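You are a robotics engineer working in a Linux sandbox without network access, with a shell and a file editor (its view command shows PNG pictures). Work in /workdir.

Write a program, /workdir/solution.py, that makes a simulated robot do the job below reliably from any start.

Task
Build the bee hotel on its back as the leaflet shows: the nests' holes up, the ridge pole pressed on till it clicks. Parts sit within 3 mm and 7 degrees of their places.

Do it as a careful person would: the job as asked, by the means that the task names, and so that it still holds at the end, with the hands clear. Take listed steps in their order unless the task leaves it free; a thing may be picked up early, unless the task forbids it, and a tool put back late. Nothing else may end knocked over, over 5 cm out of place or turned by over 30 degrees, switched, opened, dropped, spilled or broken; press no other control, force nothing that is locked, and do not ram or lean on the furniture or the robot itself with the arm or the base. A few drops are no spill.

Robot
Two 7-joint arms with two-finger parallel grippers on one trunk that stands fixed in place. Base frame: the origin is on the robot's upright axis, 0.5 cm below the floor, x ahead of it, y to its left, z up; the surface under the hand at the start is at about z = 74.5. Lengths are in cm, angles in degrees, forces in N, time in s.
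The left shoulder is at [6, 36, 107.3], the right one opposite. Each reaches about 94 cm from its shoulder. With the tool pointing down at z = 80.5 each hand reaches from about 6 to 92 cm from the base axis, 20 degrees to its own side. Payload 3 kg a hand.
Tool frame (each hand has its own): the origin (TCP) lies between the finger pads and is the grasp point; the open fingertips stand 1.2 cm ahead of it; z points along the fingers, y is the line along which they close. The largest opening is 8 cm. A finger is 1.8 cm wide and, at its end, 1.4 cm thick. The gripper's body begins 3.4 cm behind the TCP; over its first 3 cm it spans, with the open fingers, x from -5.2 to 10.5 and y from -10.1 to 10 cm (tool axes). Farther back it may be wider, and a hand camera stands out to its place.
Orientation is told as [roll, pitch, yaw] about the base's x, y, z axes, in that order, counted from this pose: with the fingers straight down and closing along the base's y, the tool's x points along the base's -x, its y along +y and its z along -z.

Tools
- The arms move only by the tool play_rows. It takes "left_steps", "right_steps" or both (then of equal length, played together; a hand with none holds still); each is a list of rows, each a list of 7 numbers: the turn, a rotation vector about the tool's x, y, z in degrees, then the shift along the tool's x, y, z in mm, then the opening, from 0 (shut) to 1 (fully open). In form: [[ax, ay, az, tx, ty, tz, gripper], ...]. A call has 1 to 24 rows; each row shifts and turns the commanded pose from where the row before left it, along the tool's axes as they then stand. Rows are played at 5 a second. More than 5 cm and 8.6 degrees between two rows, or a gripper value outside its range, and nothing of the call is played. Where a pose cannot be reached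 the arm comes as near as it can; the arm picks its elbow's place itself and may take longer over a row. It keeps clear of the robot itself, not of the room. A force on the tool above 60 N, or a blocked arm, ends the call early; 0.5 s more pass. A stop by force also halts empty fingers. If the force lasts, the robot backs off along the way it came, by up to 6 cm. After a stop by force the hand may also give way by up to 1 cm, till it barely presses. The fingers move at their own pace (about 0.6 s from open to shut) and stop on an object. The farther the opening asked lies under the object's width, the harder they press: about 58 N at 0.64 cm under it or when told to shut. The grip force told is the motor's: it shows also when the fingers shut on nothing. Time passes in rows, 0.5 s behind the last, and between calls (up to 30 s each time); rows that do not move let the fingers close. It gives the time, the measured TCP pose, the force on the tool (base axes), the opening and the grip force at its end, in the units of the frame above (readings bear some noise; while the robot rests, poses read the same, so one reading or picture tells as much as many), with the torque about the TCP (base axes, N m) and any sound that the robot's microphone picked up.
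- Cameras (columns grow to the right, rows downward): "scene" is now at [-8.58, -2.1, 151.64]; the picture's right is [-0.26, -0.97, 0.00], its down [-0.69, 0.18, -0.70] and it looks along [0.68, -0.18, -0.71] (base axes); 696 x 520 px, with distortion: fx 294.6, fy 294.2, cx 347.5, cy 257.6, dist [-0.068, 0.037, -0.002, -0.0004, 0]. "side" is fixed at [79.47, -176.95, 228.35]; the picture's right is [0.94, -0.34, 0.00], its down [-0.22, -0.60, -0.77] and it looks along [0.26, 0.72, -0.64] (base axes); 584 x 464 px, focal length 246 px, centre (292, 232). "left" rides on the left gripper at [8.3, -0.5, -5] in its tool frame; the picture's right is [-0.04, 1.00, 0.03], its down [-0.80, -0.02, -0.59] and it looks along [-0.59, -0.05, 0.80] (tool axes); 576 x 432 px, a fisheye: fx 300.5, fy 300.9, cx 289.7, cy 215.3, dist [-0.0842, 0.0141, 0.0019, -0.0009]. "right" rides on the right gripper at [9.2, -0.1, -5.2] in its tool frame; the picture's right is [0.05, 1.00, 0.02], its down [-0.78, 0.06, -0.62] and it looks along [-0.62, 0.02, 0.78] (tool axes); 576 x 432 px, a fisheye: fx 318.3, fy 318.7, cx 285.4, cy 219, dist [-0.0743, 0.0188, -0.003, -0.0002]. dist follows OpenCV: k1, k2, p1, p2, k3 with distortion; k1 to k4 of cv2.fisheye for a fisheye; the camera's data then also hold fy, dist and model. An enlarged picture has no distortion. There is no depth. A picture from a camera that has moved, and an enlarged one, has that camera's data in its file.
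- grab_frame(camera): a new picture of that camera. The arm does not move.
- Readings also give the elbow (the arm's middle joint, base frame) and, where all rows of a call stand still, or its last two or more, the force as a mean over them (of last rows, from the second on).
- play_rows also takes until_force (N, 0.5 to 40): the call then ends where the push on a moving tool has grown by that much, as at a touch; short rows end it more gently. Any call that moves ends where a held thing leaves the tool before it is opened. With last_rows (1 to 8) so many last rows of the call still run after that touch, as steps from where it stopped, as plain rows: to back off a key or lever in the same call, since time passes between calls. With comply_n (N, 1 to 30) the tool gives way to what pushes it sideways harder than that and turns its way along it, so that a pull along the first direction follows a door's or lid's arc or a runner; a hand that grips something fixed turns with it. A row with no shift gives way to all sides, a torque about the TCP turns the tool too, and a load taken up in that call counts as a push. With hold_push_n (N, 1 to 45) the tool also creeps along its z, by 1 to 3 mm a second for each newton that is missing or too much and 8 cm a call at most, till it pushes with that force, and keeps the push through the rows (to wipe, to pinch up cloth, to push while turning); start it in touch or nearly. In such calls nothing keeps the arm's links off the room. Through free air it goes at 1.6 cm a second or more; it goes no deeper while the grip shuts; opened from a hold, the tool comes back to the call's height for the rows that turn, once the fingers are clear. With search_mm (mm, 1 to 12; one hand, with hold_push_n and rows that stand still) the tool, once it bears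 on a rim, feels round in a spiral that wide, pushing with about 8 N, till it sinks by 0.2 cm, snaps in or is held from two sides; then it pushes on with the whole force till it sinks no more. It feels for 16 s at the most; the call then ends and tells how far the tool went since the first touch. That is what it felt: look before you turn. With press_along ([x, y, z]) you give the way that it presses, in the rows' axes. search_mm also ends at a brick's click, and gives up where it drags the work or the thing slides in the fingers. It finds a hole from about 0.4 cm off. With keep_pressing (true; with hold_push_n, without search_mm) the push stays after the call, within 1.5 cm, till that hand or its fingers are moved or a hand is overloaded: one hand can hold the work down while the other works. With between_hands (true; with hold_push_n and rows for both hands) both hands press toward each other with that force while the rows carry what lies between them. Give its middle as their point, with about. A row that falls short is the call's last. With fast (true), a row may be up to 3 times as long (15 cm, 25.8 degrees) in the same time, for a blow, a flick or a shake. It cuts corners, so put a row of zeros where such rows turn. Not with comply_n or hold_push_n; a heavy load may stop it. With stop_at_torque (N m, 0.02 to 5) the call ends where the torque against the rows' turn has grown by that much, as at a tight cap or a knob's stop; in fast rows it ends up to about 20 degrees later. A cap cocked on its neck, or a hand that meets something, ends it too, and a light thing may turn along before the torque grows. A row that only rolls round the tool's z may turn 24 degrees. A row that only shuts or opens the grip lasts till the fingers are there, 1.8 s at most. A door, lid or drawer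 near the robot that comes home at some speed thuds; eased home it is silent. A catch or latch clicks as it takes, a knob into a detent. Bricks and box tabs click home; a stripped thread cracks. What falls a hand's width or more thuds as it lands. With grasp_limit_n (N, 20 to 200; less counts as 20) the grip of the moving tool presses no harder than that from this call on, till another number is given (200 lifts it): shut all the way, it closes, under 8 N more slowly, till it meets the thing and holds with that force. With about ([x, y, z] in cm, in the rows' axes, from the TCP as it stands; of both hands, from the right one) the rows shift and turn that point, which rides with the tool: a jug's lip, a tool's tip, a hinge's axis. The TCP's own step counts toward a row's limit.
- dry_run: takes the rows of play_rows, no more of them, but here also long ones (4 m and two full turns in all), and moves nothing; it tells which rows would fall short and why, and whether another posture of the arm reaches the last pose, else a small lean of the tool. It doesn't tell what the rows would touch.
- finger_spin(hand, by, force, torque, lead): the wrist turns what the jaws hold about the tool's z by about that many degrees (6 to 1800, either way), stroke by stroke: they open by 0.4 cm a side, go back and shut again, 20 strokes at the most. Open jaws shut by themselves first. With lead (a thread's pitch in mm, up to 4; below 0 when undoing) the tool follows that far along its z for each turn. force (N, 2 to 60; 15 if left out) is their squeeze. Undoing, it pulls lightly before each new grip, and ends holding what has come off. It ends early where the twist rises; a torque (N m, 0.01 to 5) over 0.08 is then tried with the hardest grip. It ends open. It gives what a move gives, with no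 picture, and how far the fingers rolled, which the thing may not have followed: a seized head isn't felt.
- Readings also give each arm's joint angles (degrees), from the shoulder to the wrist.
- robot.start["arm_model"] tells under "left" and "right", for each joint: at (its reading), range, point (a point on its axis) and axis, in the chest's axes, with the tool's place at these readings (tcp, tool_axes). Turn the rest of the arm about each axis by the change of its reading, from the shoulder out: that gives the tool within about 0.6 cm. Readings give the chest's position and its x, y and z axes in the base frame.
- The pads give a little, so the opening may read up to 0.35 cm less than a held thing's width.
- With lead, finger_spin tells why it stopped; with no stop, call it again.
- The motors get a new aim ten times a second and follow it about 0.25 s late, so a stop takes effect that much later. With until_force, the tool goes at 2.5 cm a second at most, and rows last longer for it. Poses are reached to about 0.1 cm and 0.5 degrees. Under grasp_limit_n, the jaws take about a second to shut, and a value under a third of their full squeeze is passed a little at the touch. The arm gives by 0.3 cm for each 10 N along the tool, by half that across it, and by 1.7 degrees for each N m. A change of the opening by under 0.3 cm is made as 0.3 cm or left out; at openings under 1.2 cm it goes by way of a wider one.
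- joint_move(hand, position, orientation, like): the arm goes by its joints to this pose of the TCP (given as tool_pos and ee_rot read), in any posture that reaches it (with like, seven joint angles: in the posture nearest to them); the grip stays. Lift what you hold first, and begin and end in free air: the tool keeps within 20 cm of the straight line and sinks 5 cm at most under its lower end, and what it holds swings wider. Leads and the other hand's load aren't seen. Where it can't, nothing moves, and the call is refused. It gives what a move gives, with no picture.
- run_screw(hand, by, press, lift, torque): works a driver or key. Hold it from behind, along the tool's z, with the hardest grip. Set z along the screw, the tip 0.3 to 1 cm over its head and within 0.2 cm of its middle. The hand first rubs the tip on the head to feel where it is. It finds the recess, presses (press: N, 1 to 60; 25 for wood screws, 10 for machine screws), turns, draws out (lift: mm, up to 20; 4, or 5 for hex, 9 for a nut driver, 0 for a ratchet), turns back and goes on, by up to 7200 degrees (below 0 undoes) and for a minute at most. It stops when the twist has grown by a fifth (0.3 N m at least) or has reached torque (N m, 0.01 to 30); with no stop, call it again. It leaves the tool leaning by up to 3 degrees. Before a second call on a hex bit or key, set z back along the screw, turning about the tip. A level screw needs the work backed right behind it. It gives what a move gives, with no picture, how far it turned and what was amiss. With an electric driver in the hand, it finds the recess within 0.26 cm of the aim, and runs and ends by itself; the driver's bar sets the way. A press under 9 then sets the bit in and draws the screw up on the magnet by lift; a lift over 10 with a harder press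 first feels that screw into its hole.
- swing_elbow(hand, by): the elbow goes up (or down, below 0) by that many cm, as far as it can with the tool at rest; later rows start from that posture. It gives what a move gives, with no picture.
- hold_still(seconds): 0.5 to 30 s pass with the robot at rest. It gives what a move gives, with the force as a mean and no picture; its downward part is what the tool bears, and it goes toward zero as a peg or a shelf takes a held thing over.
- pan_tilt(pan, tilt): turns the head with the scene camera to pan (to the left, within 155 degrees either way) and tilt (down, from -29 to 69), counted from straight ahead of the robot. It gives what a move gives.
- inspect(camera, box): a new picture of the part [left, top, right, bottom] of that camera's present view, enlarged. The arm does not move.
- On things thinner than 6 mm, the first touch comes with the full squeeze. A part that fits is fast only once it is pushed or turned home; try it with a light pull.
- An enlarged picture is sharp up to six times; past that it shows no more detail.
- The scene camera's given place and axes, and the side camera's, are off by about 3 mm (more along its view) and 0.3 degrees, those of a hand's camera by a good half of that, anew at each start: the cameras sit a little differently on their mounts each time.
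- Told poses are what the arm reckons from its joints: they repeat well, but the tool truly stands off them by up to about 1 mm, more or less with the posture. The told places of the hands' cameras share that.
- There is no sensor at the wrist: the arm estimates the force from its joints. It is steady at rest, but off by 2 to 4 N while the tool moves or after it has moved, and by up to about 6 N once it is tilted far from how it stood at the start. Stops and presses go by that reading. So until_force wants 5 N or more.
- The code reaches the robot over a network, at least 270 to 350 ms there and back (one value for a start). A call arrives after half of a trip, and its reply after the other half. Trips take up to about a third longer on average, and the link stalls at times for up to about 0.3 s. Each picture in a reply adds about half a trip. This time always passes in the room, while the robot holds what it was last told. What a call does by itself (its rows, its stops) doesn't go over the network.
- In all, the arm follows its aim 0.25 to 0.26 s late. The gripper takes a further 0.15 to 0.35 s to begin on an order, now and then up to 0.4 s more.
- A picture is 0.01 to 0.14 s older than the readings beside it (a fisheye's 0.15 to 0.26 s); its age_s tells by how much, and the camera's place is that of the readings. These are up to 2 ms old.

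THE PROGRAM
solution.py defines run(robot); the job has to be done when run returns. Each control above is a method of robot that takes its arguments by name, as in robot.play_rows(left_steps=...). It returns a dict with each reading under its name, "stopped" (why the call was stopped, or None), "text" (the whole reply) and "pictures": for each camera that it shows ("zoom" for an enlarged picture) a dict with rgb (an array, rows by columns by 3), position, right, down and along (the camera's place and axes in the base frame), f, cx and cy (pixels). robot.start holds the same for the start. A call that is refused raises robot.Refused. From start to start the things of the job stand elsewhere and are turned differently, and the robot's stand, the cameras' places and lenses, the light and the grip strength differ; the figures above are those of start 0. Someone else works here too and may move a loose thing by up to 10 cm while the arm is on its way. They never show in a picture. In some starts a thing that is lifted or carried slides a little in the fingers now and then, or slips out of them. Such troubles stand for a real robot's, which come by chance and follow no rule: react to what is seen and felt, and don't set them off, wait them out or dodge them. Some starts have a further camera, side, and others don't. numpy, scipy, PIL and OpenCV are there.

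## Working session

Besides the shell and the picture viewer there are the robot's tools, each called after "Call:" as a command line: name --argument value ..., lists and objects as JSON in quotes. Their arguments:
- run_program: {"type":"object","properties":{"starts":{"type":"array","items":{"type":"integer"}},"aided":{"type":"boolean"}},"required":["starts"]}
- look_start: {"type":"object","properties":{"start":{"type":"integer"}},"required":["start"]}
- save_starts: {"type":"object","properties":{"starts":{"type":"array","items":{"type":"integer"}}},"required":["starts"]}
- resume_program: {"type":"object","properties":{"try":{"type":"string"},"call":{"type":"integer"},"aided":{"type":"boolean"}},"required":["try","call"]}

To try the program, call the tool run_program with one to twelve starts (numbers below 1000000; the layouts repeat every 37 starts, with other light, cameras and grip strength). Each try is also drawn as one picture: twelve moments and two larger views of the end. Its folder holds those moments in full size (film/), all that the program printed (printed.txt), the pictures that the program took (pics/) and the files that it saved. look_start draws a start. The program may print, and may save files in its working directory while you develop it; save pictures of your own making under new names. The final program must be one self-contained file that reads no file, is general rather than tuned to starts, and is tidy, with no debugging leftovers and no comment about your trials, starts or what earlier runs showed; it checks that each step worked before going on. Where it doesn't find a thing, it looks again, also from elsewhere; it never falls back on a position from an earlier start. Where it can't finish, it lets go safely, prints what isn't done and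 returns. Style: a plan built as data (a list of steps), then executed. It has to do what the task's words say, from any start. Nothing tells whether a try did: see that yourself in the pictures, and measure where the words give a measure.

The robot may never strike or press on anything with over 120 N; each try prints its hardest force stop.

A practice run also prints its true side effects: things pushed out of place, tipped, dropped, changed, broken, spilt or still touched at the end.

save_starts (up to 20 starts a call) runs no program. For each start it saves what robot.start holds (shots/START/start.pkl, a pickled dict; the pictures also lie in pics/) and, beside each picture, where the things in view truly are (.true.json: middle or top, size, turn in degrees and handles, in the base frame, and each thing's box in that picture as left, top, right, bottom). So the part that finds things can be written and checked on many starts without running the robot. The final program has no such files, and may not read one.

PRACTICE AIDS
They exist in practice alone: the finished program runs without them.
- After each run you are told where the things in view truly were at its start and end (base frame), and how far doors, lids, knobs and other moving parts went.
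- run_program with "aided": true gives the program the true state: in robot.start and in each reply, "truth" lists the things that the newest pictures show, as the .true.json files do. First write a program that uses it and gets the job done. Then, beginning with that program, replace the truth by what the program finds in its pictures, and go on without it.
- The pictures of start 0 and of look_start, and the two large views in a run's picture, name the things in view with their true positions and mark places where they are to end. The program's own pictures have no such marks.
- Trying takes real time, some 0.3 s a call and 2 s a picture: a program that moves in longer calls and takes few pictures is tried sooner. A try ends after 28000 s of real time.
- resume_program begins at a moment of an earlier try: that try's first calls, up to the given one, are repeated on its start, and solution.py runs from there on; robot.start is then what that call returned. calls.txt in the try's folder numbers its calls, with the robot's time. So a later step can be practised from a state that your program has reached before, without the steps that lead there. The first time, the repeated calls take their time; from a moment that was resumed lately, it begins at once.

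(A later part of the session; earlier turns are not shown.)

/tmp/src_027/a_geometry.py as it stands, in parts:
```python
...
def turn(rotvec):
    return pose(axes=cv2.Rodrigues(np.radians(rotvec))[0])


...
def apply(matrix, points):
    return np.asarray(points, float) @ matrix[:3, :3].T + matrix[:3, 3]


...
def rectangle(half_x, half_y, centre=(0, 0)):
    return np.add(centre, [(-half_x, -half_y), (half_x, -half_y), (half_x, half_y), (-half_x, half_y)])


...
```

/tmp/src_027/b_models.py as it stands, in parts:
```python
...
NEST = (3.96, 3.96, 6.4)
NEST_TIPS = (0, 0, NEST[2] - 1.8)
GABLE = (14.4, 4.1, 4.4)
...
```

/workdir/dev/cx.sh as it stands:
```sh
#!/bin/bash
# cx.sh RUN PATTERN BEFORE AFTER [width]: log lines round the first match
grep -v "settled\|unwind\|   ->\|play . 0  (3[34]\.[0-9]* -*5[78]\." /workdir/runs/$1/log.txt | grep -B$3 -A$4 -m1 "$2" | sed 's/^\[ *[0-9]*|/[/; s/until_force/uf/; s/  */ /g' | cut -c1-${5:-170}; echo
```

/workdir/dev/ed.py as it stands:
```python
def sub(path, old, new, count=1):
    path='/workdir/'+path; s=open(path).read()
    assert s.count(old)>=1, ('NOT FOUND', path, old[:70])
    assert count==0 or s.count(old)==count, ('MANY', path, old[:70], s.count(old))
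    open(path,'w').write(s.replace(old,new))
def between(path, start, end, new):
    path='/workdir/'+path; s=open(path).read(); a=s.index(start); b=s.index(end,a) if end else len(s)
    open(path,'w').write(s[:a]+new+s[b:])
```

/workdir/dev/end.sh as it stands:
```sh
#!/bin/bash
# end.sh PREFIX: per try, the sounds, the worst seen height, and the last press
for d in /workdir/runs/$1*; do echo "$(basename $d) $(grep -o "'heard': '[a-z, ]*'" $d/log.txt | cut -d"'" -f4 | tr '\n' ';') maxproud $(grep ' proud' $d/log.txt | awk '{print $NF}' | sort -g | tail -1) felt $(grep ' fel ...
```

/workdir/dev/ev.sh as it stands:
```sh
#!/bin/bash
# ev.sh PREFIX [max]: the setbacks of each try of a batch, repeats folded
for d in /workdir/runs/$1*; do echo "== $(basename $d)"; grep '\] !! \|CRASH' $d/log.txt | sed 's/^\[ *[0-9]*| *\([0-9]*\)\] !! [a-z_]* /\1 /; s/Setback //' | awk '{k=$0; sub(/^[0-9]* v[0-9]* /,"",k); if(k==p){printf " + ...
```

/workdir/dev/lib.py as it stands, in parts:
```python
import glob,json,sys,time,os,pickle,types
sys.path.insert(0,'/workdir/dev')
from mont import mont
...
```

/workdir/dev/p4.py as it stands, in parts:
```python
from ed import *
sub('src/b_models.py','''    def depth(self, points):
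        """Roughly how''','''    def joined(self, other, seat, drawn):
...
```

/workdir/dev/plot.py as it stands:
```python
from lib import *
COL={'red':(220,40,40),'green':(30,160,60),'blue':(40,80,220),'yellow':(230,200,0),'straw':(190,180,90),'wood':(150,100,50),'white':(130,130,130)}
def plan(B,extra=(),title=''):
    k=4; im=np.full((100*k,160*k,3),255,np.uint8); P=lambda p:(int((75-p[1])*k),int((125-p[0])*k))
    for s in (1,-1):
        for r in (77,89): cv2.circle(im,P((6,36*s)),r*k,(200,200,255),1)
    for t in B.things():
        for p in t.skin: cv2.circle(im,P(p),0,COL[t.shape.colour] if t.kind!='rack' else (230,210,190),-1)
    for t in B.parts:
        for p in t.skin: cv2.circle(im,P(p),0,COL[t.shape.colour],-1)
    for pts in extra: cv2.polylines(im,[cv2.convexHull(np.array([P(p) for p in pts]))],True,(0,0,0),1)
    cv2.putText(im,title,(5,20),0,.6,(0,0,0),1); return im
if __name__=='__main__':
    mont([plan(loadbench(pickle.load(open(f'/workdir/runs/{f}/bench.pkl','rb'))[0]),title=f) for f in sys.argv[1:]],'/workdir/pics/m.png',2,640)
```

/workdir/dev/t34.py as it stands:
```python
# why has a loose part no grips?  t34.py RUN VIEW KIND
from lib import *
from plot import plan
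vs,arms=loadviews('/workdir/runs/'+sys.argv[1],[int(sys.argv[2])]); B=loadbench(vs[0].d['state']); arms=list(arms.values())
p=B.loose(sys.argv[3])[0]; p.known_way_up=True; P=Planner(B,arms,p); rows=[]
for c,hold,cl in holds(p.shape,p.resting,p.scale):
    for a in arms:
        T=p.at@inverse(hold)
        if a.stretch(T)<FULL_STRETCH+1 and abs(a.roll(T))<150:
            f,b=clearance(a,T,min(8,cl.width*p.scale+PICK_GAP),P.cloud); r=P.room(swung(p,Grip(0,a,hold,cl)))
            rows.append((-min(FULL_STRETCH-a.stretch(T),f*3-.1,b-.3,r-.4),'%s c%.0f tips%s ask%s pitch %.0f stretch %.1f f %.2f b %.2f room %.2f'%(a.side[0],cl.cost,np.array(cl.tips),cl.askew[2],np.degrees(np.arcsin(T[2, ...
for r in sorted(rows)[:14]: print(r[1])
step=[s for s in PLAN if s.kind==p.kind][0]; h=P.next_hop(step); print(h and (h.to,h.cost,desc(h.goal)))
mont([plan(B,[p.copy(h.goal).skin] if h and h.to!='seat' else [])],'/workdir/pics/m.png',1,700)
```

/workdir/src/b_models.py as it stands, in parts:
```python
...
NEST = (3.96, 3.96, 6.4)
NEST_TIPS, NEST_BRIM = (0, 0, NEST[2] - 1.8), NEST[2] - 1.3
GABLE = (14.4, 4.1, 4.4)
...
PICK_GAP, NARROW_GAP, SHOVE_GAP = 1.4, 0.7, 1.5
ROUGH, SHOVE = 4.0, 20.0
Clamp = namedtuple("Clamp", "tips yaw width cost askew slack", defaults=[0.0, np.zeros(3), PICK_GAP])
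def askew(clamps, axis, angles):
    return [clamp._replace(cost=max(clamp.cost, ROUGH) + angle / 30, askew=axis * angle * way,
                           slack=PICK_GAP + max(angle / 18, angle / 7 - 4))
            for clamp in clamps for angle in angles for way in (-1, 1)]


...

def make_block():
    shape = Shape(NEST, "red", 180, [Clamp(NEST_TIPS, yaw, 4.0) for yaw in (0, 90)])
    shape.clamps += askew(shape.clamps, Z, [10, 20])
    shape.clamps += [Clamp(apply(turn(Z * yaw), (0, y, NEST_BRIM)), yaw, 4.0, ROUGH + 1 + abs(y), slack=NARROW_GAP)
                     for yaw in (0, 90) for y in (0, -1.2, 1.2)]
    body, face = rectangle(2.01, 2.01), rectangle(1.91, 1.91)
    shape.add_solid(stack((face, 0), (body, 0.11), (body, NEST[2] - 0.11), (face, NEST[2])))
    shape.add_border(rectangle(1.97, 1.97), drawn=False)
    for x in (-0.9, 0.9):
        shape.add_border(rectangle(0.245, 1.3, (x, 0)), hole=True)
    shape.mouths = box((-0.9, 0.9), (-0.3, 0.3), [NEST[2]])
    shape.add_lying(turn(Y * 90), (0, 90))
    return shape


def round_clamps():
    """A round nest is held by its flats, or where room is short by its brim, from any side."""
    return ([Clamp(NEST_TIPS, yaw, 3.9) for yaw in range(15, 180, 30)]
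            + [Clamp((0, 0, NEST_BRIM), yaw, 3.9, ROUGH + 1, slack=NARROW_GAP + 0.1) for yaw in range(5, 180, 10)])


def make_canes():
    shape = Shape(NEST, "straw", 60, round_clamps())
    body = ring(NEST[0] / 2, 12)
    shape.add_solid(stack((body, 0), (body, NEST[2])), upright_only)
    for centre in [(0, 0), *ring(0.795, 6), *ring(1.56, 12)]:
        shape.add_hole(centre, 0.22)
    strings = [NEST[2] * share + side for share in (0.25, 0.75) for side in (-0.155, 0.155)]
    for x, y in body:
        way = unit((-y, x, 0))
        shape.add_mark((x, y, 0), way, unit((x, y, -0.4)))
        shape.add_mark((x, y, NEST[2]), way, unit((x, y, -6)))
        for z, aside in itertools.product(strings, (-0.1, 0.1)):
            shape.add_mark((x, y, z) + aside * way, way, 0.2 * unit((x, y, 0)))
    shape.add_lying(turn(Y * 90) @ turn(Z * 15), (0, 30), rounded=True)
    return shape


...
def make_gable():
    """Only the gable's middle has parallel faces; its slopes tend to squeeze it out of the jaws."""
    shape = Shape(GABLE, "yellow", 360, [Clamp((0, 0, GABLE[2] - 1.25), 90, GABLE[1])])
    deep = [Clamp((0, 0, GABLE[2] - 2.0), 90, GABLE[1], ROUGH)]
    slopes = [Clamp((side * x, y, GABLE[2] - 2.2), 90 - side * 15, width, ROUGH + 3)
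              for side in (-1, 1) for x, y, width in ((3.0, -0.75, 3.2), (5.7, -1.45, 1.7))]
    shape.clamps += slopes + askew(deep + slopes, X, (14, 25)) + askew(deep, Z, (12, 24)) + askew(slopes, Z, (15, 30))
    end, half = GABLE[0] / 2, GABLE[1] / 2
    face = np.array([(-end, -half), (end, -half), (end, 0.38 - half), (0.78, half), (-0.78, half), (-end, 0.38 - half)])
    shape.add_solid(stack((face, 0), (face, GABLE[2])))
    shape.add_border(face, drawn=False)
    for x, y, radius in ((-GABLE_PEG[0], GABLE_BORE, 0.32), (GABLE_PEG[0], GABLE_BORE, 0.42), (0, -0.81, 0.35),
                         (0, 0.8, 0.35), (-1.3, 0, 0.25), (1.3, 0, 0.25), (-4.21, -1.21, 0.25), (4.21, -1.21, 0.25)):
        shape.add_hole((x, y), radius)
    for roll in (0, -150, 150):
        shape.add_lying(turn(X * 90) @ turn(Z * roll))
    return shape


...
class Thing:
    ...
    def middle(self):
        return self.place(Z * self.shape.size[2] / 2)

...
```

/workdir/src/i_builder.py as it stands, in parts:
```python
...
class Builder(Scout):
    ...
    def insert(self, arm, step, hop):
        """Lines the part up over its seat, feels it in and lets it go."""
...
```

```bash
kill -- -$(cat /tmp/bash_jobs.1000/e6f239f8141c/pid); cat /tmp/mc0.txt /tmp/mc1.txt | grep "^L\|FAIL\|>s\|Error\|File" | cut -c1-170; pgrep -af t49
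```

```text
L0 39s  | ga>t10 gaR4 ri>h3
L2 93s [-8.  0.] 0  ['dril'] | caR5 ga>t13 gaR4 ri>t17~ ri>h1
L4 32s  | caR3 gaL4 ri>h5 riR4
L6 62s [-10.   0.] 15  ['dril'] | drR9 gaL4 ri>h7 riR4
L8 124s [-10.   0.] 0  ['dril', 'dril'] | ga>t16~ gaR5 ri>t9 ri>h1
L10 102s [-10.   6.] 0  ['nest'] | ga>t17~ gaR4 ri>t21~ ri>h0
L12 84s [-10.   0.] -45  ['cane'] | gaL5 ri>h1
L14 94s [-4. -4.] -45  ['cane'] | neR3 caR7 gaL5 ri>h4
L16 45s  | drR3 gaL6 ri>t6 ri>h1
L18 100s [-10. -12.] 75  ['dril'] | neR5 drR5 gaL6 ri>h1
L20 85s [-6. -2.] 105  [] | gaL5 ri>h2
L22 28s [-14.   0.] 0  ['cane'] | gaL4 ri>h0
L24 78s [-10.   2.] 0  [] | gaL5 ri>h4
L26 145s [-16.  -6.] 90  ['cane', 'ridg'] | drR3 gaL6 ri>h1
L28 55s  | ga>t11 gaR6 ri>t7 ri>h1
L30 36s  | gaL6 ri>t8 ri>h0
L1 104s [-12.  -2.] 30  ['dril', 'cane'] | neR3 ga>t22~ gaR4 ro>t10 ri>t21~ ri>h3
L3 117s [-10.   0.] -90  ['dril', 'ridg'] | ga>t19~ gaR4 ri>h0
L5 96s [-6.  0.] 0  [] | drR4 gaL4 ri>t6 ri>h1
L7 97s [-4.  0.] 45  [] | gaL7 ri>h2
L9 111s  | ga>t10 gaR4 ri>t17~ ri>h5
L11 96s [-10.   4.] 60  ['cane'] | drR3 drR7 ga>t23~ gaR4 ri>h1
L13 94s [ 0. -4.] 90  ['cane'] | drR8 ga>t15~ gaR5 ri>h2
L15 116s [-2.  4.] 60  [] | drR3 gaL4 ri>t12~ ri>h1
L17 115s [-8.  0.] -30  ['dril'] | gaL5 ri>h1
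L19 70s [-2.  0.] 105  [] | gaR6 ri>h2
L21 124s [-2.  2.] 0  [] | gaR5 ri>t10 ri>h2
L23 147s [-12.   4.] -75  ['dril'] | ga>t22~ gaR5 ri>t6 ri>h1
      gable block:FAIL([0]) ri>t6 ri>h1
      gable block:FAIL([0]) ri>t6 ri>h1
L25 80s [-8. -2.] 0  [] | caR3 drR4 gaL5 ri>h2
L27 86s [0. 8.] 120  [] | ga>t14 gaR5 ri>h3
```

```bash
cd /workdir && grep -A12 "STEP .13" runs/030_start319/log.txt | cut -c1-170; cd dev; V=$(grep -B3 "STEP .13" ../runs/030_start319/log.txt | grep -o " v[0-9]*" | tail -1 | tr -d ' v'); python t34.py 030_start319 $V "gable block" | awk 'NR%2==1'; echo $V
```

```text
[1265| 803] STEP [13] gable block
[1266| 803]   hop [92.5  13.28 76.72] ('table', 'left', 'cost 22.0 short 0.00', 'pitch 17', '(58.00 -28.00 74.62|yaw -140.0 tilt 0.0)')
[1276| 819]   refit gable block v100 [ 0.08  0.05 -0.01] [ 0.  0. -0.] [0.95 0.98 1.  ] 211
[1278| 823]     play l 11 {'until_force': 8.0} (88.96 9.08 77.81|yaw -124.7 tilt 30.1) F [-0.2 -0.7  0.6] open 4.37  
[1278| 823]     settled [-0.    0.03 -0.04] [ 0.1 -0.  -0.1]
[1280| 826]     play l 0  (89.02 9.05 78.01|yaw -124.6 tilt 30.6) F [2.  0.9 4.7] open 1.48  
[1283| 828]   refit gable block v101 [ 0.34  0.07 -0.27] [ 0.2  0.8 -1.8] [0.98 0.91 0.94] 142
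[1284| 828]   hop [93.35 13.15 79.61] ('table', 'left', 'cost 10.1 short 0.00', 'pitch 17', '(58.00 -30.00 74.62|yaw 180.0 tilt 0.0)')
[1291| 834]   refit gable block v102 [-0.03 -0.02 -0.02] [0.  0.1 0. ] [0.97 0.93 0.94] 143
[1292| 837]     settled [-0.06 -0.08 -0.03] [-0.1  0.   0.1]
[1295| 840]     play l 9 {'until_force': 6} (52.39 -28.60 78.11|yaw 166.7 tilt 13.2) F [ 0.7 -2.4  4. ] open 1.46  
[1295| 840]   let go at (9.23 24.63 -0.03|yaw -17.3 tilt 0.2) F [ 0.7 -2.4  4. ]
[1296| 841]     play l 0  (52.45 -28.61 77.93|yaw 166.6 tilt 12.7) F [-1.  -1.6  1.1] open 2.95  
l c8 tips[ 5.7  -1.45  2.2 ] ask0.0 pitch -17 stretch 71.2 f 2.00 b 0.95 room inf
l c8 tips[ 5.7  -1.45  2.2 ] ask-30.0 pitch 41 stretch 71.4 f 2.00 b 2.00 room inf
l c8 tips[ 5.7  -1.45  2.2 ] ask0.0 pitch 23 stretch 71.1 f 2.00 b 0.41 room inf
l c8 tips[ 5.7  -1.45  2.2 ] ask0.0 pitch -28 stretch 71.1 f 2.00 b 0.00 room inf
l c8 tips[ 5.7  -1.45  2.2 ] ask0.0 pitch -43 stretch 71.9 f 2.00 b 0.00 room inf
l c8 tips[ 5.7  -1.45  2.2 ] ask0.0 pitch 36 stretch 71.4 f 2.00 b 0.00 room inf
l c8 tips[ 5.7  -1.45  2.2 ] ask0.0 pitch -6 stretch 71.9 f 2.00 b 1.87 room inf
('table', np.float64(22.005253306924473), '(58.00 -28.00 74.62 | yaw -140.0 tilt 0.0)')
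99
```

View /workdir/pics/m.png

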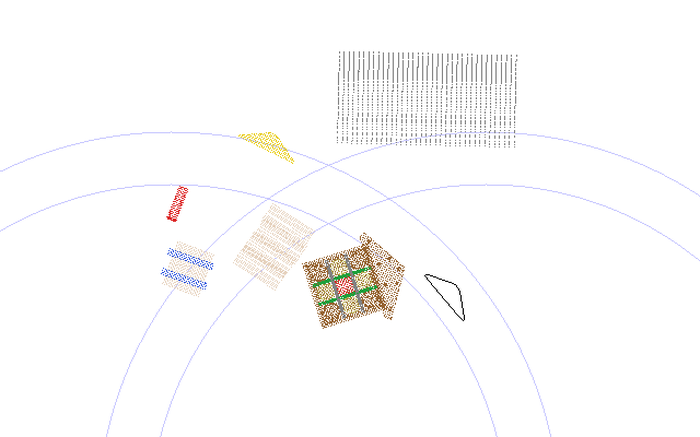

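```bash
cd /workdir && python - <<'EOF'
import sys; sys.path.insert(0,'/workdir/dev')
from ed import *
sub('src/b_models.py','askew(slopes, Z, (15, 30))','askew(slopes, Z, (15, 30, 45))')
between('src/b_models.py','def round_clamps():','def make_canes','''def round_clamps():
    return [Clamp(NEST_TIPS, yaw, 3.9) for yaw in range(15, 180, 30)] + brim_clamps(range(5, 180, 10), 3.9, 0.7)


''')
between('src/b_models.py','''    shape.clamps += askew(shape.clamps, Z, [10, 20])''','''    body, face = rectangle(2.01''','''    shape.clamps += askew(shape.clamps, Z, [10, 20]) + brim_clamps((0, 90), 4.0, 1.2)
''')
sub('src/b_models.py','''def make_block():''','''def brim_clamps(yaws, width, aside):
    """Where room or reach is short, a nest is fetched by its brim, even a little off its middle."""
    return [Clamp(apply(turn(Z * yaw), (0, y, NEST[2] - 1.4)), yaw, width, ROUGH + 1 + 4 * abs(y), slack=NARROW_GAP + 0.1)
            for yaw in yaws for y in (0, -aside, aside) if not y or yaw % 15 == 0]


def make_block():''')
sub('src/b_models.py','NEST_TIPS, NEST_BRIM = (0, 0, NEST[2] - 1.8), NEST[2] - 1.3','NEST_TIPS = (0, 0, NEST[2] - 1.8)')
EOF
cd dev; python t34.py 030_start319 99 "gable block" | awk 'NR%2==1' | head -4; sleep 400; cat /tmp/mc0.txt /tmp/mc1.txt | grep -A3 "^L29\|^L3[1-6]" | grep "^L\|FAIL\|>s\|Error\|File" | cut -c1-170; pgrep -af "python3.13 t49" | wc -l
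```

```text
l c8 tips[ 5.7  -1.45  2.2 ] ask-45.0 pitch 41 stretch 70.4 f 2.00 b 2.00 room inf
l c8 tips[ 5.7  -1.45  2.2 ] ask0.0 pitch -17 stretch 71.2 f 2.00 b 0.95 room inf
l c8 tips[ 3.   -0.75  2.2 ] ask-45.0 pitch 41 stretch 71.3 f 2.00 b 2.00 room inf
l c8 tips[ 5.7  -1.45  2.2 ] ask0.0 pitch -23 stretch 71.1 f 2.00 b 0.41 room inf
L32 112s [-2.  8.] 0  [] | caR4 gaL5 ri>t18~ ri>h2
L34 92s [-4.  0.] 0  [] | gaL5 ri>h3
L36 115s [-6. -4.] 30  ['cane'] | drR5 gaL6 ri>t10 ri>h1
L1 104s [-12.  -2.] 30  ['dril', 'cane'] | neR3 ga>t22~ gaR4 ro>t10 ri>t21~ ri>h3
L29 149s  | dr>t12 neR8 ga>t10 gaL5 ri>t7 ri>h2
L31 122s [-10.   2.] -30  ['cane'] | drR4 drR8 ga>t11 gaR4 ri>t7 ri>h0
1
```

```bash
cd /workdir && tail -8 /tmp/mc1.txt | grep "^L\|FAIL" | cut -c1-150; pkill -f "t49.py"; grep -c brim_clamps src/b_models.py; dev/build.sh dev/hooks.py
```

```text
L25 80s [-8. -2.] 0  [] | caR3 drR4 gaL5 ri>h2
L27 86s [0. 8.] 120  [] | ga>t14 gaR5 ri>h3
L29 149s  | dr>t12 neR8 ga>t10 gaL5 ri>t7 ri>h2
L31 122s [-10.   2.] -30  ['cane'] | drR4 drR8 ga>t11 gaR4 ri>t7 ri>h0
L33 83s [-8. -4.] 30  ['dril'] | gaL5 ri>t9 ri>h0
3
2263 solution.py
```

Call:
run_program --starts '[362,356,297,298,299,304,306,307,309,328]'

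```text
start 362: the program ran to its end; ended at 1403 s after 547 calls; force stops 0; side effects: none; picture: runs/032_start362/film.png
truly, at the start (base frame, cm): bee hotel shell middle [73.3, 16.2, 76.8], turned -66.0 degrees; slotted divider middle [53.6, 34.7, 76.9], turned 97.0 degrees; slotted divider middle [57.6, 35.2, 76.9], turned 97.0 degrees; slotted divider middle [61.6, 35.7, 76.9], turned 97.0 degrees; slotted divider middle [65.5, 36.2, 76.9], turned 97.0 degrees; drilled log middle [69.3, 0.6, 77.1], turned -115.0 degrees; cane bundle middle [53.4, 16.6, 77.1], turned -67.0 degrees; drilled log middle [54.8, -0.5, 77.1], turned 20.0 degrees; cane bundle middle [57.1, 9.1, 77.1], turned 154.0 degrees; slotted nest block middle [90.3, -8.2, 77.1], turned 99.0 degrees; cane bundle middle [74.9, -22.9, 77.1], turned -90.0 degrees; drilled log middle [63.2, -4.2, 77.1], turned 129.0 degrees; cane bundle middle [65.0, -12.5, 77.1], turned 107.0 degrees; drilled log middle [86.6, -3.3, 77.1], turned -17.0 degrees; gable block middle [74.6, 40.3, 76.1], turned 162.0 degrees; roof board middle [45.4, 55.7, 78.4], turned 97.0 degrees
truly, at the end (base frame, cm): bee hotel shell middle [67.3, 16.2, 76.8], turned -66.0 degrees; slotted divider middle [62.0, 13.8, 77.5], turned 114.0 degrees; slotted divider middle [66.3, 15.8, 77.5], turned 114.0 degrees; slotted divider middle [63.1, 17.0, 77.5], turned -156.0 degrees; slotted divider middle [65.1, 12.6, 77.5], turned -156.0 degrees; drilled log middle [57.8, 17.3, 78.5], turned -98.0 degrees; cane bundle middle [68.5, 16.7, 78.5], turned 170.0 degrees; drilled log middle [70.4, 12.3, 78.5], turned -3.0 degrees; cane bundle middle [66.1, 10.4, 78.5], turned 70.0 degrees; slotted nest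 block middle [64.2, 14.8, 78.5], turned 114.0 degrees; cane bundle middle [59.6, 12.9, 78.5], turned 172.0 degrees; drilled log middle [61.8, 8.7, 78.5], turned 54.0 degrees; cane bundle middle [62.2, 19.3, 78.5], turned 9.0 degrees; drilled log middle [90.7, 1.5, 77.1], turned -16.0 degrees; gable block middle [74.6, 40.3, 76.1], turned 162.0 degrees; roof board middle [45.4, 55.7, 78.4], turned 97.0 degrees
Stopped, as no drilled log is to be had. Not built in: drilled log, gable block, roof board, roof board, ridge pole.

start 356: the program ran to its end; ended at 1295 s after 570 calls; force stops 0; side effects: none; picture: runs/032_start356/film.png
truly, at the start (base frame, cm): bee hotel shell middle [74.8, -7.8, 77.3], turned -86.0 degrees; slotted divider middle [63.7, 15.6, 77.4], turned 56.0 degrees; slotted divider middle [66.9, 13.5, 77.4], turned 56.0 degrees; slotted divider middle [70.0, 11.4, 77.4], turned 56.0 degrees; slotted divider middle [73.2, 9.3, 77.4], turned -124.0 degrees; drilled log middle [73.1, -40.1, 77.6], turned 127.0 degrees; cane bundle middle [73.2, -56.1, 77.6], turned -73.0 degrees; drilled log middle [53.6, -8.6, 77.6], turned 94.0 degrees; cane bundle middle [71.7, -48.0, 77.6], turned -102.0 degrees; slotted nest block middle [50.8, -32.5, 77.6], turned 172.0 degrees; cane bundle middle [84.7, -31.8, 77.6], turned 130.0 degrees; drilled log middle [65.2, -29.9, 77.6], turned 40.0 degrees; cane bundle middle [61.3, -41.4, 77.6], turned -158.0 degrees; drilled log middle [49.9, -47.1, 77.6], turned -67.0 degrees; gable block middle [92.5, 13.3, 76.7], turned -116.0 degrees; roof board middle [61.1, 33.2, 78.9], turned 71.0 degrees
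truly, at the end (base frame, cm): bee hotel shell middle [61.3, -7.7, 77.3], turned -25.0 degrees; slotted divider middle [59.0, -12.7, 78.0], turned 155.0 degrees; slotted divider middle [60.8, -8.7, 78.0], turned 155.0 degrees; slotted divider middle [57.8, -9.8, 78.0], turned 65.0 degrees; slotted divider middle [61.9, -11.6, 78.0], turned -115.0 degrees; drilled log middle [65.9, -8.5, 79.0], turned 98.0 degrees; cane bundle middle [58.0, -14.7, 79.0], turned -115.0 degrees; drilled log middle [53.9, -12.8, 79.0], turned 38.0 degrees; cane bundle middle [55.8, -8.7, 79.0], turned -147.0 degrees; slotted nest block middle [59.9, -10.6, 79.0], turned -25.0 degrees; cane bundle middle [61.8, -6.7, 79.0], turned 34.0 degrees; drilled log middle [62.2, -16.7, 79.0], turned 39.0 degrees; cane bundle middle [64.1, -12.6, 79.0], turned 156.0 degrees; drilled log middle [57.7, -4.6, 79.0], turned -58.0 degrees; gable block middle [63.9, -1.9, 78.0], turned -24.0 degrees; roof board middle [59.0, 0.5, 79.5], turned -174.0 degrees
The bee hotel is built.

start 297: the program ran to its end; ended at 1396 s after 611 calls; force stops 0; side effects: none; picture: runs/032_start297/film.png
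truly, at the start (base frame, cm): bee hotel shell middle [74.9, -11.2, 77.1], turned -112.0 degrees; slotted divider middle [79.3, 9.2, 77.2], turned -91.0 degrees; slotted divider middle [71.4, 9.3, 77.2], turned 89.0 degrees; slotted divider middle [75.3, 9.2, 77.2], turned 89.0 degrees; slotted divider middle [67.4, 9.3, 77.2], turned -91.0 degrees; drilled log middle [78.0, -56.5, 77.4], turned 58.0 degrees; cane bundle middle [56.1, -3.3, 77.4], turned 41.0 degrees; drilled log middle [63.9, -40.1, 77.4], turned 165.0 degrees; cane bundle middle [76.1, -31.8, 77.4], turned -40.0 degrees; slotted nest block middle [86.1, -50.5, 77.4], turned 129.0 degrees; cane bundle middle [66.7, -30.7, 77.4], turned -143.0 degrees; drilled log middle [82.2, -38.3, 77.4], turned -90.0 degrees; cane bundle middle [61.4, -32.3, 77.4], turned -30.0 degrees; drilled log middle [57.4, -21.9, 77.4], turned -94.0 degrees; gable block middle [77.1, 22.2, 76.4], turned 179.0 degrees; roof board middle [77.3, 31.2, 78.7], turned 101.0 degrees
truly, at the end (base frame, cm): bee hotel shell middle [62.0, -11.5, 77.1], turned -83.0 degrees; slotted divider middle [56.2, -12.2, 77.8], turned -83.0 degrees; slotted divider middle [60.9, -11.6, 77.8], turned 97.0 degrees; slotted divider middle [58.3, -9.5, 77.8], turned 7.0 degrees; slotted divider middle [58.8, -14.3, 77.8], turned -173.0 degrees; drilled log middle [62.8, -6.7, 78.8], turned 4.0 degrees; cane bundle middle [53.9, -12.6, 78.8], turned -88.0 degrees; drilled log middle [54.4, -17.2, 78.8], turned 99.0 degrees; cane bundle middle [57.9, -7.3, 78.8], turned -97.0 degrees; slotted nest block middle [58.6, -11.9, 78.8], turned 96.0 degrees; cane bundle middle [59.1, -16.7, 78.8], turned -126.0 degrees; drilled log middle [63.8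, -16.1, 78.8], turned -51.0 degrees; cane bundle middle [63.1, -11.3, 78.8], turned -139.0 degrees; drilled log middle [53.4, -7.7, 78.8], turned -83.0 degrees; gable block middle [68.6, -10.7, 77.8], turned -83.0 degrees; roof board middle [69.5, -16.5, 79.3], turned 66.0 degrees
The bee hotel is built.

start 298: the program ran to its end; ended at 1323 s after 571 calls; force stops 0; side effects: none; picture: runs/032_start298/film.png
truly, at the start (base frame, cm): bee hotel shell middle [69.4, -1.3, 76.2], turned 173.0 degrees; slotted divider middle [60.1, 20.7, 76.3], turned -92.0 degrees; slotted divider middle [64.1, 20.5, 76.3], turned -92.0 degrees; slotted divider middle [56.2, 20.9, 76.3], turned 88.0 degrees; slotted divider middle [68.1, 20.4, 76.3], turned 88.0 degrees; drilled log middle [78.6, -36.6, 76.5], turned 82.0 degrees; cane bundle middle [89.0, -19.6, 76.5], turned -178.0 degrees; drilled log middle [57.1, -26.4, 76.5], turned -152.0 degrees; cane bundle middle [58.9, -49.9, 76.5], turned 71.0 degrees; slotted nest block middle [52.4, -35.2, 76.5], turned 13.0 degrees; cane bundle middle [73.1, -16.1, 76.5], turned -175.0 degrees; drilled log middle [70.0, -23.7, 76.5], turned 162.0 degrees; cane bundle middle [50.1, -26.0, 76.5], turned 84.0 degrees; drilled log middle [51.3, -4.6, 76.5], turned 22.0 degrees; gable block middle [87.1, 30.8, 75.6], turned -64.0 degrees; roof board middle [59.0, 40.5, 77.9], turned 89.0 degrees
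truly, at the end (base frame, cm): bee hotel shell middle [61.4, -0.9, 76.2], turned 173.0 degrees; slotted divider middle [62.1, 5.0, 76.9], turned -7.0 degrees; slotted divider middle [61.5, 0.3, 76.9], turned -7.0 degrees; slotted divider middle [64.2, 2.3, 76.9], turned 83.0 degrees; slotted divider middle [59.5, 2.9, 76.9], turned 83.0 degrees; drilled log middle [66.0, -2.7, 77.9], turned -131.0 degrees; cane bundle middle [66.5, 2.0, 77.9], turned -42.0 degrees; drilled log middle [56.5, -1.6, 77.9], turned 112.0 degrees; cane bundle middle [62.4, 7.3, 77.9], turned 10.0 degrees; slotted nest block middle [61.8, 2.6, 77.9], turned -7.0 degrees; cane bundle middle [57.2, 3.1, 77.9], turned -7.0 degrees; drilled log middle [57.7, 7.8, 77.9], turned -67.0 degrees; cane bundle middle [61.2, -2.0, 77.9], turned -20.0 degrees; drilled log middle [67.0, 6.7, 77.9], turned -95.0 degrees; gable block middle [60.6, -7.5, 76.9], turned 173.0 degrees; roof board middle [66.4, -8.3, 78.5], turned 23.0 degrees
The bee hotel is built.

start 299: the program ran to its end; ended at 1738 s after 751 calls; force stops 1, the hardest at 60 N; side effects: none; picture: runs/032_start299/film.png
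truly, at the start (base frame, cm): bee hotel shell middle [78.1, -9.4, 77.6], turned 180.0 degrees; slotted divider middle [61.7, 15.1, 77.7], turned 82.0 degrees; slotted divider middle [57.5, 15.6, 77.7], turned 82.0 degrees; slotted divider middle [53.3, 16.2, 77.7], turned 82.0 degrees; slotted divider middle [65.8, 14.5, 77.7], turned 82.0 degrees; drilled log middle [60.7, -17.5, 77.9], turned -1.0 degrees; cane bundle middle [63.1, -30.0, 77.9], turned 145.0 degrees; drilled log middle [53.2, -17.6, 77.9], turned -82.0 degrees; cane bundle middle [57.2, -35.0, 77.9], turned -127.0 degrees; slotted nest block middle [66.0, -39.6, 77.9], turned -42.0 degrees; cane bundle middle [86.2, -28.5, 77.9], turned -115.0 degrees; drilled log middle [57.4, -44.8, 77.9], turned -8.0 degrees; cane bundle middle [72.6, -26.1, 77.9], turned 49.0 degrees; drilled log middle [77.5, -47.0, 77.9], turned 78.0 degrees; gable block middle [78.4, 34.2, 76.8], turned 108.0 degrees; roof board middle [64.9, 35.0, 79.3], turned 101.0 degrees
truly, at the end (base frame, cm): bee hotel shell middle [65.1, -5.8, 77.6], turned 121.0 degrees; slotted divider middle [66.1, -5.2, 78.3], turned 121.0 degrees; slotted divider middle [70.4, -2.6, 78.3], turned 121.0 degrees; slotted divider middle [69.5, -6.0, 78.3], turned 31.0 degrees; slotted divider middle [67.0, -1.7, 78.3], turned 31.0 degrees; drilled log middle [75.0, -5.6, 79.4], turned -91.0 degrees; cane bundle middle [64.1, -6.4, 79.4], turned 18.0 degrees; drilled log middle [70.0, 2.9, 79.4], turned 123.0 degrees; cane bundle middle [72.6, -1.2, 79.4], turned -54.0 degrees; slotted nest block middle [68.4, -3.9, 79.4], turned -59.0 degrees; cane bundle middle [70.8, -8.3, 79.4], turned -149.0 degrees; drilled log middle [61.3, -2.1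, 79.4], turned 61.0 degrees; cane bundle middle [65.7, 0.3, 79.4], turned 120.0 degrees; drilled log middle [66.5, -10.9, 79.4], turned 180.0 degrees; gable block middle [59.1, -9.3, 78.3], turned 121.0 degrees; roof board middle [55.8, -4.1, 79.9], turned 91.0 degrees
The bee hotel is built.

start 304: the program ran to its end; ended at 1248 s after 561 calls; force stops 0; side effects: none; picture: runs/032_start304/film.png
truly, at the start (base frame, cm): bee hotel shell middle [70.2, -3.4, 77.2], turned -101.0 degrees; slotted divider middle [72.2, 14.2, 77.2], turned 80.0 degrees; slotted divider middle [64.8, 15.5, 77.2], turned 80.0 degrees; slotted divider middle [68.5, 14.8, 77.2], turned 80.0 degrees; slotted divider middle [61.2, 16.1, 77.2], turned 80.0 degrees; drilled log middle [52.6, -7.0, 77.4], turned 78.0 degrees; cane bundle middle [67.3, -29.6, 77.4], turned -138.0 degrees; drilled log middle [72.7, -48.6, 77.4], turned -161.0 degrees; cane bundle middle [83.5, -25.8, 77.4], turned -134.0 degrees; slotted nest block middle [78.8, -48.1, 77.4], turned 89.0 degrees; cane bundle middle [60.4, -48.0, 77.4], turned -10.0 degrees; drilled log middle [57.6, -18.3, 77.4], turned -137.0 degrees; cane bundle middle [71.7, -36.3, 77.4], turned 179.0 degrees; drilled log middle [67.7, -16.3, 77.4], turned -48.0 degrees; gable block middle [87.2, 17.9, 76.5], turned 105.0 degrees; roof board middle [61.3, 37.3, 78.7], turned 66.0 degrees
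truly, at the end (base frame, cm): bee hotel shell middle [59.9, -3.3, 77.2], turned -101.0 degrees; slotted divider middle [54.6, -2.3, 77.8], turned 79.0 degrees; slotted divider middle [58.9, -3.1, 77.8], turned 79.0 degrees; slotted divider middle [57.2, -0.5, 77.8], turned 169.0 degrees; slotted divider middle [56.3, -4.9, 77.8], turned -11.0 degrees; drilled log middle [60.2, -7.9, 78.7], turned 78.0 degrees; cane bundle middle [55.9, -7.1, 78.7], turned 169.0 degrees; drilled log middle [62.0, 0.8, 78.7], turned 109.0 degrees; cane bundle middle [61.1, -3.5, 78.7], turned 156.0 degrees; slotted nest block middle [56.8, -2.7, 78.7], turned 79.0 degrees; cane bundle middle [52.5, -1.9, 78.7], turned -161.0 degrees; drilled log middle [53.3, 2.6, 78.7], turned 169.0 degrees; cane bundle middle [57.5, 1.6, 78.7], turned 109.0 degrees; drilled log middle [51.4, -6.2, 78.7], turned -131.0 degrees; gable block middle [66.1, -4.4, 77.8], turned -101.0 degrees; roof board middle [67.3, 0.8, 79.3], turned 110.0 degrees
The bee hotel is built.

start 306: the program ran to its end; ended at 1240 s after 542 calls; force stops 0; side effects: none; picture: runs/032_start306/film.png
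truly, at the start (base frame, cm): bee hotel shell middle [71.7, -14.0, 77.4], turned -8.0 degrees; slotted divider middle [74.7, 11.5, 77.5], turned 85.0 degrees; slotted divider middle [70.7, 11.9, 77.5], turned 85.0 degrees; slotted divider middle [66.6, 12.2, 77.5], turned 85.0 degrees; slotted divider middle [62.6, 12.6, 77.5], turned 85.0 degrees; drilled log middle [66.1, -32.1, 77.7], turned 166.0 degrees; cane bundle middle [83.7, -42.4, 77.7], turned -135.0 degrees; drilled log middle [51.1, -37.0, 77.7], turned -133.0 degrees; cane bundle middle [42.8, -39.2, 77.7], turned 170.0 degrees; slotted nest block middle [48.9, -8.6, 77.7], turned 174.0 degrees; cane bundle middle [57.5, -47.5, 77.7], turned 84.0 degrees; drilled log middle [47.8, -17.1, 77.7], turned -141.0 degrees; cane bundle middle [67.7, -56.0, 77.7], turned 134.0 degrees; drilled log middle [52.1, -30.0, 77.7], turned -33.0 degrees; gable block middle [90.8, 17.6, 76.7], turned 47.0 degrees; roof board middle [64.9, 28.7, 79.1], turned 104.0 degrees
truly, at the end (base frame, cm): bee hotel shell middle [61.9, -8.3, 77.4], turned -8.0 degrees; slotted divider middle [61.0, -14.2, 78.1], turned 172.0 degrees; slotted divider middle [61.7, -9.4, 78.1], turned 172.0 degrees; slotted divider middle [58.9, -11.4, 78.1], turned 82.0 degrees; slotted divider middle [63.8, -12.1, 78.1], turned 82.0 degrees; drilled log middle [66.8, -7.6, 79.1], turned 110.0 degrees; cane bundle middle [56.5, -11.1, 79.1], turned -143.0 degrees; drilled log middle [57.3, -6.3, 79.1], turned -129.0 degrees; cane bundle middle [66.2, -12.5, 79.1], turned 113.0 degrees; slotted nest block middle [61.4, -11.7, 79.1], turned 172.0 degrees; cane bundle middle [62.0, -7.1, 79.1], turned 50.0 degrees; drilled log middle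 [55.8, -15.8, 79.1], turned -154.0 degrees; cane bundle middle [60.6, -16.6, 79.1], turned 114.0 degrees; drilled log middle [65.5, -17.2, 79.1], turned -37.0 degrees; gable block middle [62.9, -1.6, 78.1], turned -8.0 degrees; roof board middle [68.7, -2.3, 79.7], turned 142.0 degrees
The bee hotel is built.

start 307: the program ran to its end; ended at 1317 s after 563 calls; force stops 0; side effects: none; picture: runs/032_start307/film.png
truly, at the start (base frame, cm): bee hotel shell middle [74.9, -15.1, 76.3], turned -75.0 degrees; slotted divider middle [67.1, 12.0, 76.4], turned 78.0 degrees; slotted divider middle [78.6, 9.5, 76.4], turned 78.0 degrees; slotted divider middle [74.8, 10.3, 76.4], turned 78.0 degrees; slotted divider middle [70.9, 11.1, 76.4], turned 78.0 degrees; drilled log middle [63.3, -36.0, 76.6], turned 95.0 degrees; cane bundle middle [82.3, -42.3, 76.6], turned -21.0 degrees; drilled log middle [87.6, -31.3, 76.6], turned 163.0 degrees; cane bundle middle [74.2, -33.8, 76.6], turned 90.0 degrees; slotted nest block middle [69.6, -51.0, 76.6], turned -82.0 degrees; cane bundle middle [57.6, -13.8, 76.6], turned 87.0 degrees; drilled log middle [56.3, -28.7, 76.6], turned 123.0 degrees; cane bundle middle [56.0, -50.9, 76.6], turned -21.0 degrees; drilled log middle [92.2, -49.4, 76.6], turned -31.0 degrees; gable block middle [89.8, 10.6, 75.6], turned -122.0 degrees; roof board middle [67.4, 30.1, 77.9], turned 69.0 degrees
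truly, at the end (base frame, cm): bee hotel shell middle [62.2, -9.0, 76.3], turned -16.0 degrees; slotted divider middle [61.9, -10.1, 76.9], turned -16.0 degrees; slotted divider middle [60.7, -14.6, 76.9], turned 164.0 degrees; slotted divider middle [59.0, -11.7, 76.9], turned 74.0 degrees; slotted divider middle [63.6, -12.9, 76.9], turned 74.0 degrees; drilled log middle [64.7, -18.0, 77.9], turned 102.0 degrees; cane bundle middle [60.1, -16.9, 77.9], turned -90.0 degrees; drilled log middle [67.2, -9.0, 77.9], turned 45.0 degrees; cane bundle middle [65.9, -13.5, 77.9], turned 44.0 degrees; slotted nest block middle [61.4, -12.2, 77.9], turned 164.0 degrees; cane bundle middle [62.7, -7.9, 77.9], turned 43.0 degrees; drilled log middle [55.5, -15.4, 77.9], turned 107.0 degrees; cane bundle middle [56.7, -11.1, 77.9], turned -75.0 degrees; drilled log middle [58.1, -6.4, 77.9], turned -76.0 degrees; gable block middle [64.0, -2.7, 77.0], turned -16.0 degrees; roof board middle [58.5, -1.0, 78.5], turned 15.0 degrees
The bee hotel is built.

start 309: the program ran to its end; ended at 1119 s after 514 calls; force stops 0; side effects: none; picture: runs/032_start309/film.png
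truly, at the start (base frame, cm): bee hotel shell middle [70.6, -3.8, 75.7], turned -93.0 degrees; slotted divider middle [53.3, 12.8, 75.8], turned 101.0 degrees; slotted divider middle [57.0, 13.5, 75.8], turned 101.0 degrees; slotted divider middle [60.6, 14.2, 75.8], turned 101.0 degrees; slotted divider middle [64.3, 14.8, 75.8], turned 101.0 degrees; drilled log middle [90.8, -20.9, 76.0], turned -23.0 degrees; cane bundle middle [53.7, -3.1, 76.0], turned -121.0 degrees; drilled log middle [77.8, -26.4, 76.0], turned 78.0 degrees; cane bundle middle [71.1, -28.1, 76.0], turned -8.0 degrees; slotted nest block middle [68.4, -44.4, 76.0], turned -61.0 degrees; cane bundle middle [77.9, -16.0, 76.0], turned -17.0 degrees; drilled log middle [77.0, -35.5, 76.0], turned -46.0 degrees; cane bundle middle [57.0, -13.7, 76.0], turned 44.0 degrees; drilled log middle [59.5, -29.0, 76.0], turned -44.0 degrees; gable block middle [67.1, 37.8, 75.1], turned -81.0 degrees; roof board middle [53.8, 31.5, 77.3], turned 133.0 degrees
truly, at the end (base frame, cm): bee hotel shell middle [64.5, -4.5, 75.7], turned -19.0 degrees; slotted divider middle [62.8, -9.7, 76.4], turned -19.0 degrees; slotted divider middle [64.2, -5.5, 76.4], turned 161.0 degrees; slotted divider middle [65.6, -8.3, 76.4], turned 71.0 degrees; slotted divider middle [61.4, -6.9, 76.4], turned 71.0 degrees; drilled log middle [69.2, -4.8, 77.3], turned 12.0 degrees; cane bundle middle [67.6, -9.0, 77.3], turned 162.0 degrees; drilled log middle [66.4, -13.3, 77.3], turned 70.0 degrees; cane bundle middle [62.1, -11.8, 77.3], turned -77.0 degrees; slotted nest block middle [63.5, -7.6, 77.3], turned 161.0 degrees; cane bundle middle [64.8, -3.5, 77.3], turned -75.0 degrees; drilled log middle [60.8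, -2.0, 77.3], turned -48.0 degrees; cane bundle middle [59.2, -6.2, 77.3], turned -18.0 degrees; drilled log middle [57.8, -10.4, 77.3], turned -79.0 degrees; gable block middle [66.5, 1.3, 76.4], turned -19.0 degrees; roof board middle [71.7, -0.2, 77.8], turned 131.0 degrees
The bee hotel is built.

start 328: the program ran to its end; ended at 1181 s after 505 calls; force stops 0; side effects: none; picture: runs/032_start328/film.png
truly, at the start (base frame, cm): bee hotel shell middle [61.9, -7.1, 76.3], turned -104.0 degrees; slotted divider middle [60.2, 35.0, 76.4], turned 160.0 degrees; slotted divider middle [61.5, 38.6, 76.4], turned -20.0 degrees; slotted divider middle [62.8, 42.1, 76.4], turned 160.0 degrees; slotted divider middle [59.0, 31.5, 76.4], turned -20.0 degrees; drilled log middle [74.3, -32.8, 76.6], turned -47.0 degrees; cane bundle middle [67.0, -24.5, 76.6], turned 30.0 degrees; drilled log middle [78.3, -24.3, 76.6], turned -156.0 degrees; cane bundle middle [82.4, -1.9, 76.6], turned 27.0 degrees; slotted nest block middle [56.3, -27.3, 76.6], turned 92.0 degrees; cane bundle middle [47.3, -39.1, 76.6], turned 164.0 degrees; drilled log middle [55.6, -35.5, 76.6], turned 41.0 degrees; cane bundle middle [50.5, -48.9, 76.6], turned 98.0 degrees; drilled log middle [62.3, -31.8, 76.6], turned 102.0 degrees; gable block middle [78.6, 30.8, 75.7], turned -57.0 degrees; roof board middle [62.3, 16.7, 77.9], turned 147.0 degrees
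truly, at the end (base frame, cm): bee hotel shell middle [59.8, 0.9, 76.3], turned -103.0 degrees; slotted divider middle [58.9, 1.2, 77.0], turned 77.0 degrees; slotted divider middle [54.4, 2.2, 77.0], turned -103.0 degrees; slotted divider middle [57.2, 3.9, 77.0], turned 167.0 degrees; slotted divider middle [56.1, -0.5, 77.0], turned -13.0 degrees; drilled log middle [62.0, 5.0, 77.9], turned -134.0 degrees; cane bundle middle [61.1, 0.6, 77.9], turned -101.0 degrees; drilled log middle [53.3, 7.1, 77.9], turned -164.0 degrees; cane bundle middle [55.5, -2.7, 77.9], turned -105.0 degrees; slotted nest block middle [56.6, 1.7, 77.9], turned -103.0 degrees; cane bundle middle [57.7, 6.0, 77.9], turned 107.0 degrees; drilled log middle [60.0, -3.8, 77.9], turned 44.0 degrees; cane bundle middle [52.2, 2.7, 77.9], turned -12.0 degrees; drilled log middle [51.3, -1.7, 77.9], turned 15.0 degrees; gable block middle [66.0, -0.5, 77.0], turned -103.0 degrees; roof board middle [64.9, -5.9, 78.4], turned 47.0 degrees
The bee hotel is built.
```

```bash
cd /workdir; dev/ev.sh 032; dev/end.sh 032 | cut -c1-70; dev/cx.sh 032_start362 "STEP .4" 0 24 150 | grep -v "unwind\|->"
```

```text
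== 032_start297
872 v103 there is no free place for the gable block
874 v103 Lost the gable block slipped out of the fingers
968 v115 Lost no gable block is to be had
== 032_start298
496 v68 Lost the cane bundle slipped out of the fingers
== 032_start299
195 v26 the right arm was stopped: stopped in row 10 (right hand): the force on the tool passed its limit at 60 N (the readings are from after the stop); the commanded po
204 v27 Lost the drilled log is not where it should be
504 v57 Lost the white divider slipped out of the fingers
1040 v119 Lost the drilled log slipped out of the fingers +v130
1294 v154 Lost the gable block slipped out of the fingers
== 032_start304
858 v103 Lost the gable block is not where it should be
== 032_start306
1062 v125 Lost the ridge pole slipped out of the fingers
== 032_start307
630 v78 Lost the cane bundle is not where it should be
1255 v140 the ridge pole did not find its way in
== 032_start309

== 032_start328

== 032_start356
178 v26 Lost the shell is not where it should be
1037 v124 Lost the roof board slipped out of the fingers
== 032_start362
395 v57 Lost the drilled log is not where it should be
863 v101 Lost no drilled log is to be had +v111 +v121 +v131 +v141 +v151 +v161 +v171
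032_start297 snap; maxproud 0.07 felt 0.05  {'until_force': 8.0} ( F [
032_start298 snap; maxproud 0.05 felt -0.01  {'hold_push_n': 20} ( F [
032_start299 snap; maxproud 0.03 felt 0.08  {'until_force': 8.0} ( F [
032_start304 snap; maxproud 0.03 felt 0.02  {'hold_push_n': 20} ( F [-
032_start306 snap; maxproud 0.05 felt 0.01  {'until_force': 8.0} ( F [
032_start307 snap; maxproud 0.04 felt 0.10  {'until_force': 8.0} ( F [
032_start309 snap; maxproud 0.06 felt 0.04  {'hold_push_n': 20} ( F [-
032_start328 snap; maxproud 0.04 felt -0.08  {'hold_push_n': 20} ( F [
032_start356 snap; maxproud 0.03 felt 0.00  {'hold_push_n': 35} ( F [-
032_start362  maxproud 0.16 felt   real 3286
[ 379] STEP [4] nest block
[ 379] hop [90.46 -7.98 77.09] None
[ 395] !! refit v57 Lost the drilled log is not where it should be
[ 395] !!! RECOVER Lost the drilled log is not where it should be
[ 399] play r 0 (86.76 -3.07 84.33|yaw 177.5 tilt 33.3) F [0.6 2.1 0.3] open 5.31 
[ 450] survey done; missing {}
[ 450] STEP [4] nest block
[ 450] hop [90.46 -7.98 77.09] ('seat', 'right', 'cost 8.4 short 1.05', 'pitch 41', '(0.00 0.00 1.40|yaw 180.0 tilt 0.0)')
[ 467] refit nest block v68 [-0.12 -0.2 -0.1 ] [0. 0. 1.7] [0.74 0.95 1. ] 96
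[ 472] play r 12 {'uf': 8.0} (90.32 -8.25 79.07|yaw -171.4 tilt 41.0) F [-0.8 1.2 1. ] open 5.4 
[ 474] play r 0 (90.33 -8.25 79.09|yaw -171.4 tilt 41.0) F [-0.8 1.6 1. ] open 4.0 
[ 475] hop [90.33 -8.22 79.46] ('seat', 'right', 'cost 2.3 short 1.05', 'pitch 41', '(0.00 0.00 1.40|yaw 180.0 tilt 0.0)')
[ 481] refit hotel v69 [-0.06 0.05 0.09] [ 0. -0. 0.5] [0.59 0.92 0.64] 552
[ 481] refit nest block v69 [ 0.06 0.02 -0.05] [0. 0.2 0.2] [0.93 0.94 0.91] 108
[ 485] play r 8 {'uf': 8.0} (70.10 14.77 85.53|yaw -155.3 tilt 40.9) F [0.1 1.9 1. ] open 4.0 
[ 485] refit hotel v70 [ 0.06 -0. 0.03] [ 0. 0. -0.] [0.68 0.93 0.66] 553
[ 485] refit nest block v70 [-0. 0.01 -0.03] [0. 0.1 0.2] [0.89 0.94 0.91] 107
[ 493] play r 7 {'uf': 6} (70.24 14.76 84.21|yaw -155.3 tilt 40.4) F [ 0.2 1.8 -0.8] open 4.0 
[ 496] play r 9 {'uf': 12} (70.21 14.77 81.62|yaw -155.3 tilt 40.4) F [-1.1 2. 1.2] open 4.0 
[ 496] let go at (0.03 0.01 2.51|yaw 179.9 tilt 0.3) F [-1.1 2. 1.2]
[ 498] play r 0 (70.22 14.77 81.63|yaw -155.3 tilt 40.4) F [-1.1 2. 1.3] open 4.7 
[ 500] refit hotel v71 [0. 0.02 0.03] [-0. 0. 0.] [0.6 0.91 0.74] 623
[ 500] refit nest block v71 [-0.15 -0. 0. ] [ 0. -0.2 -0.1] [0.62 0.97 0.76] 85
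[ 500] proud 0.01
[ 500] STEP [5] cane bundle
```

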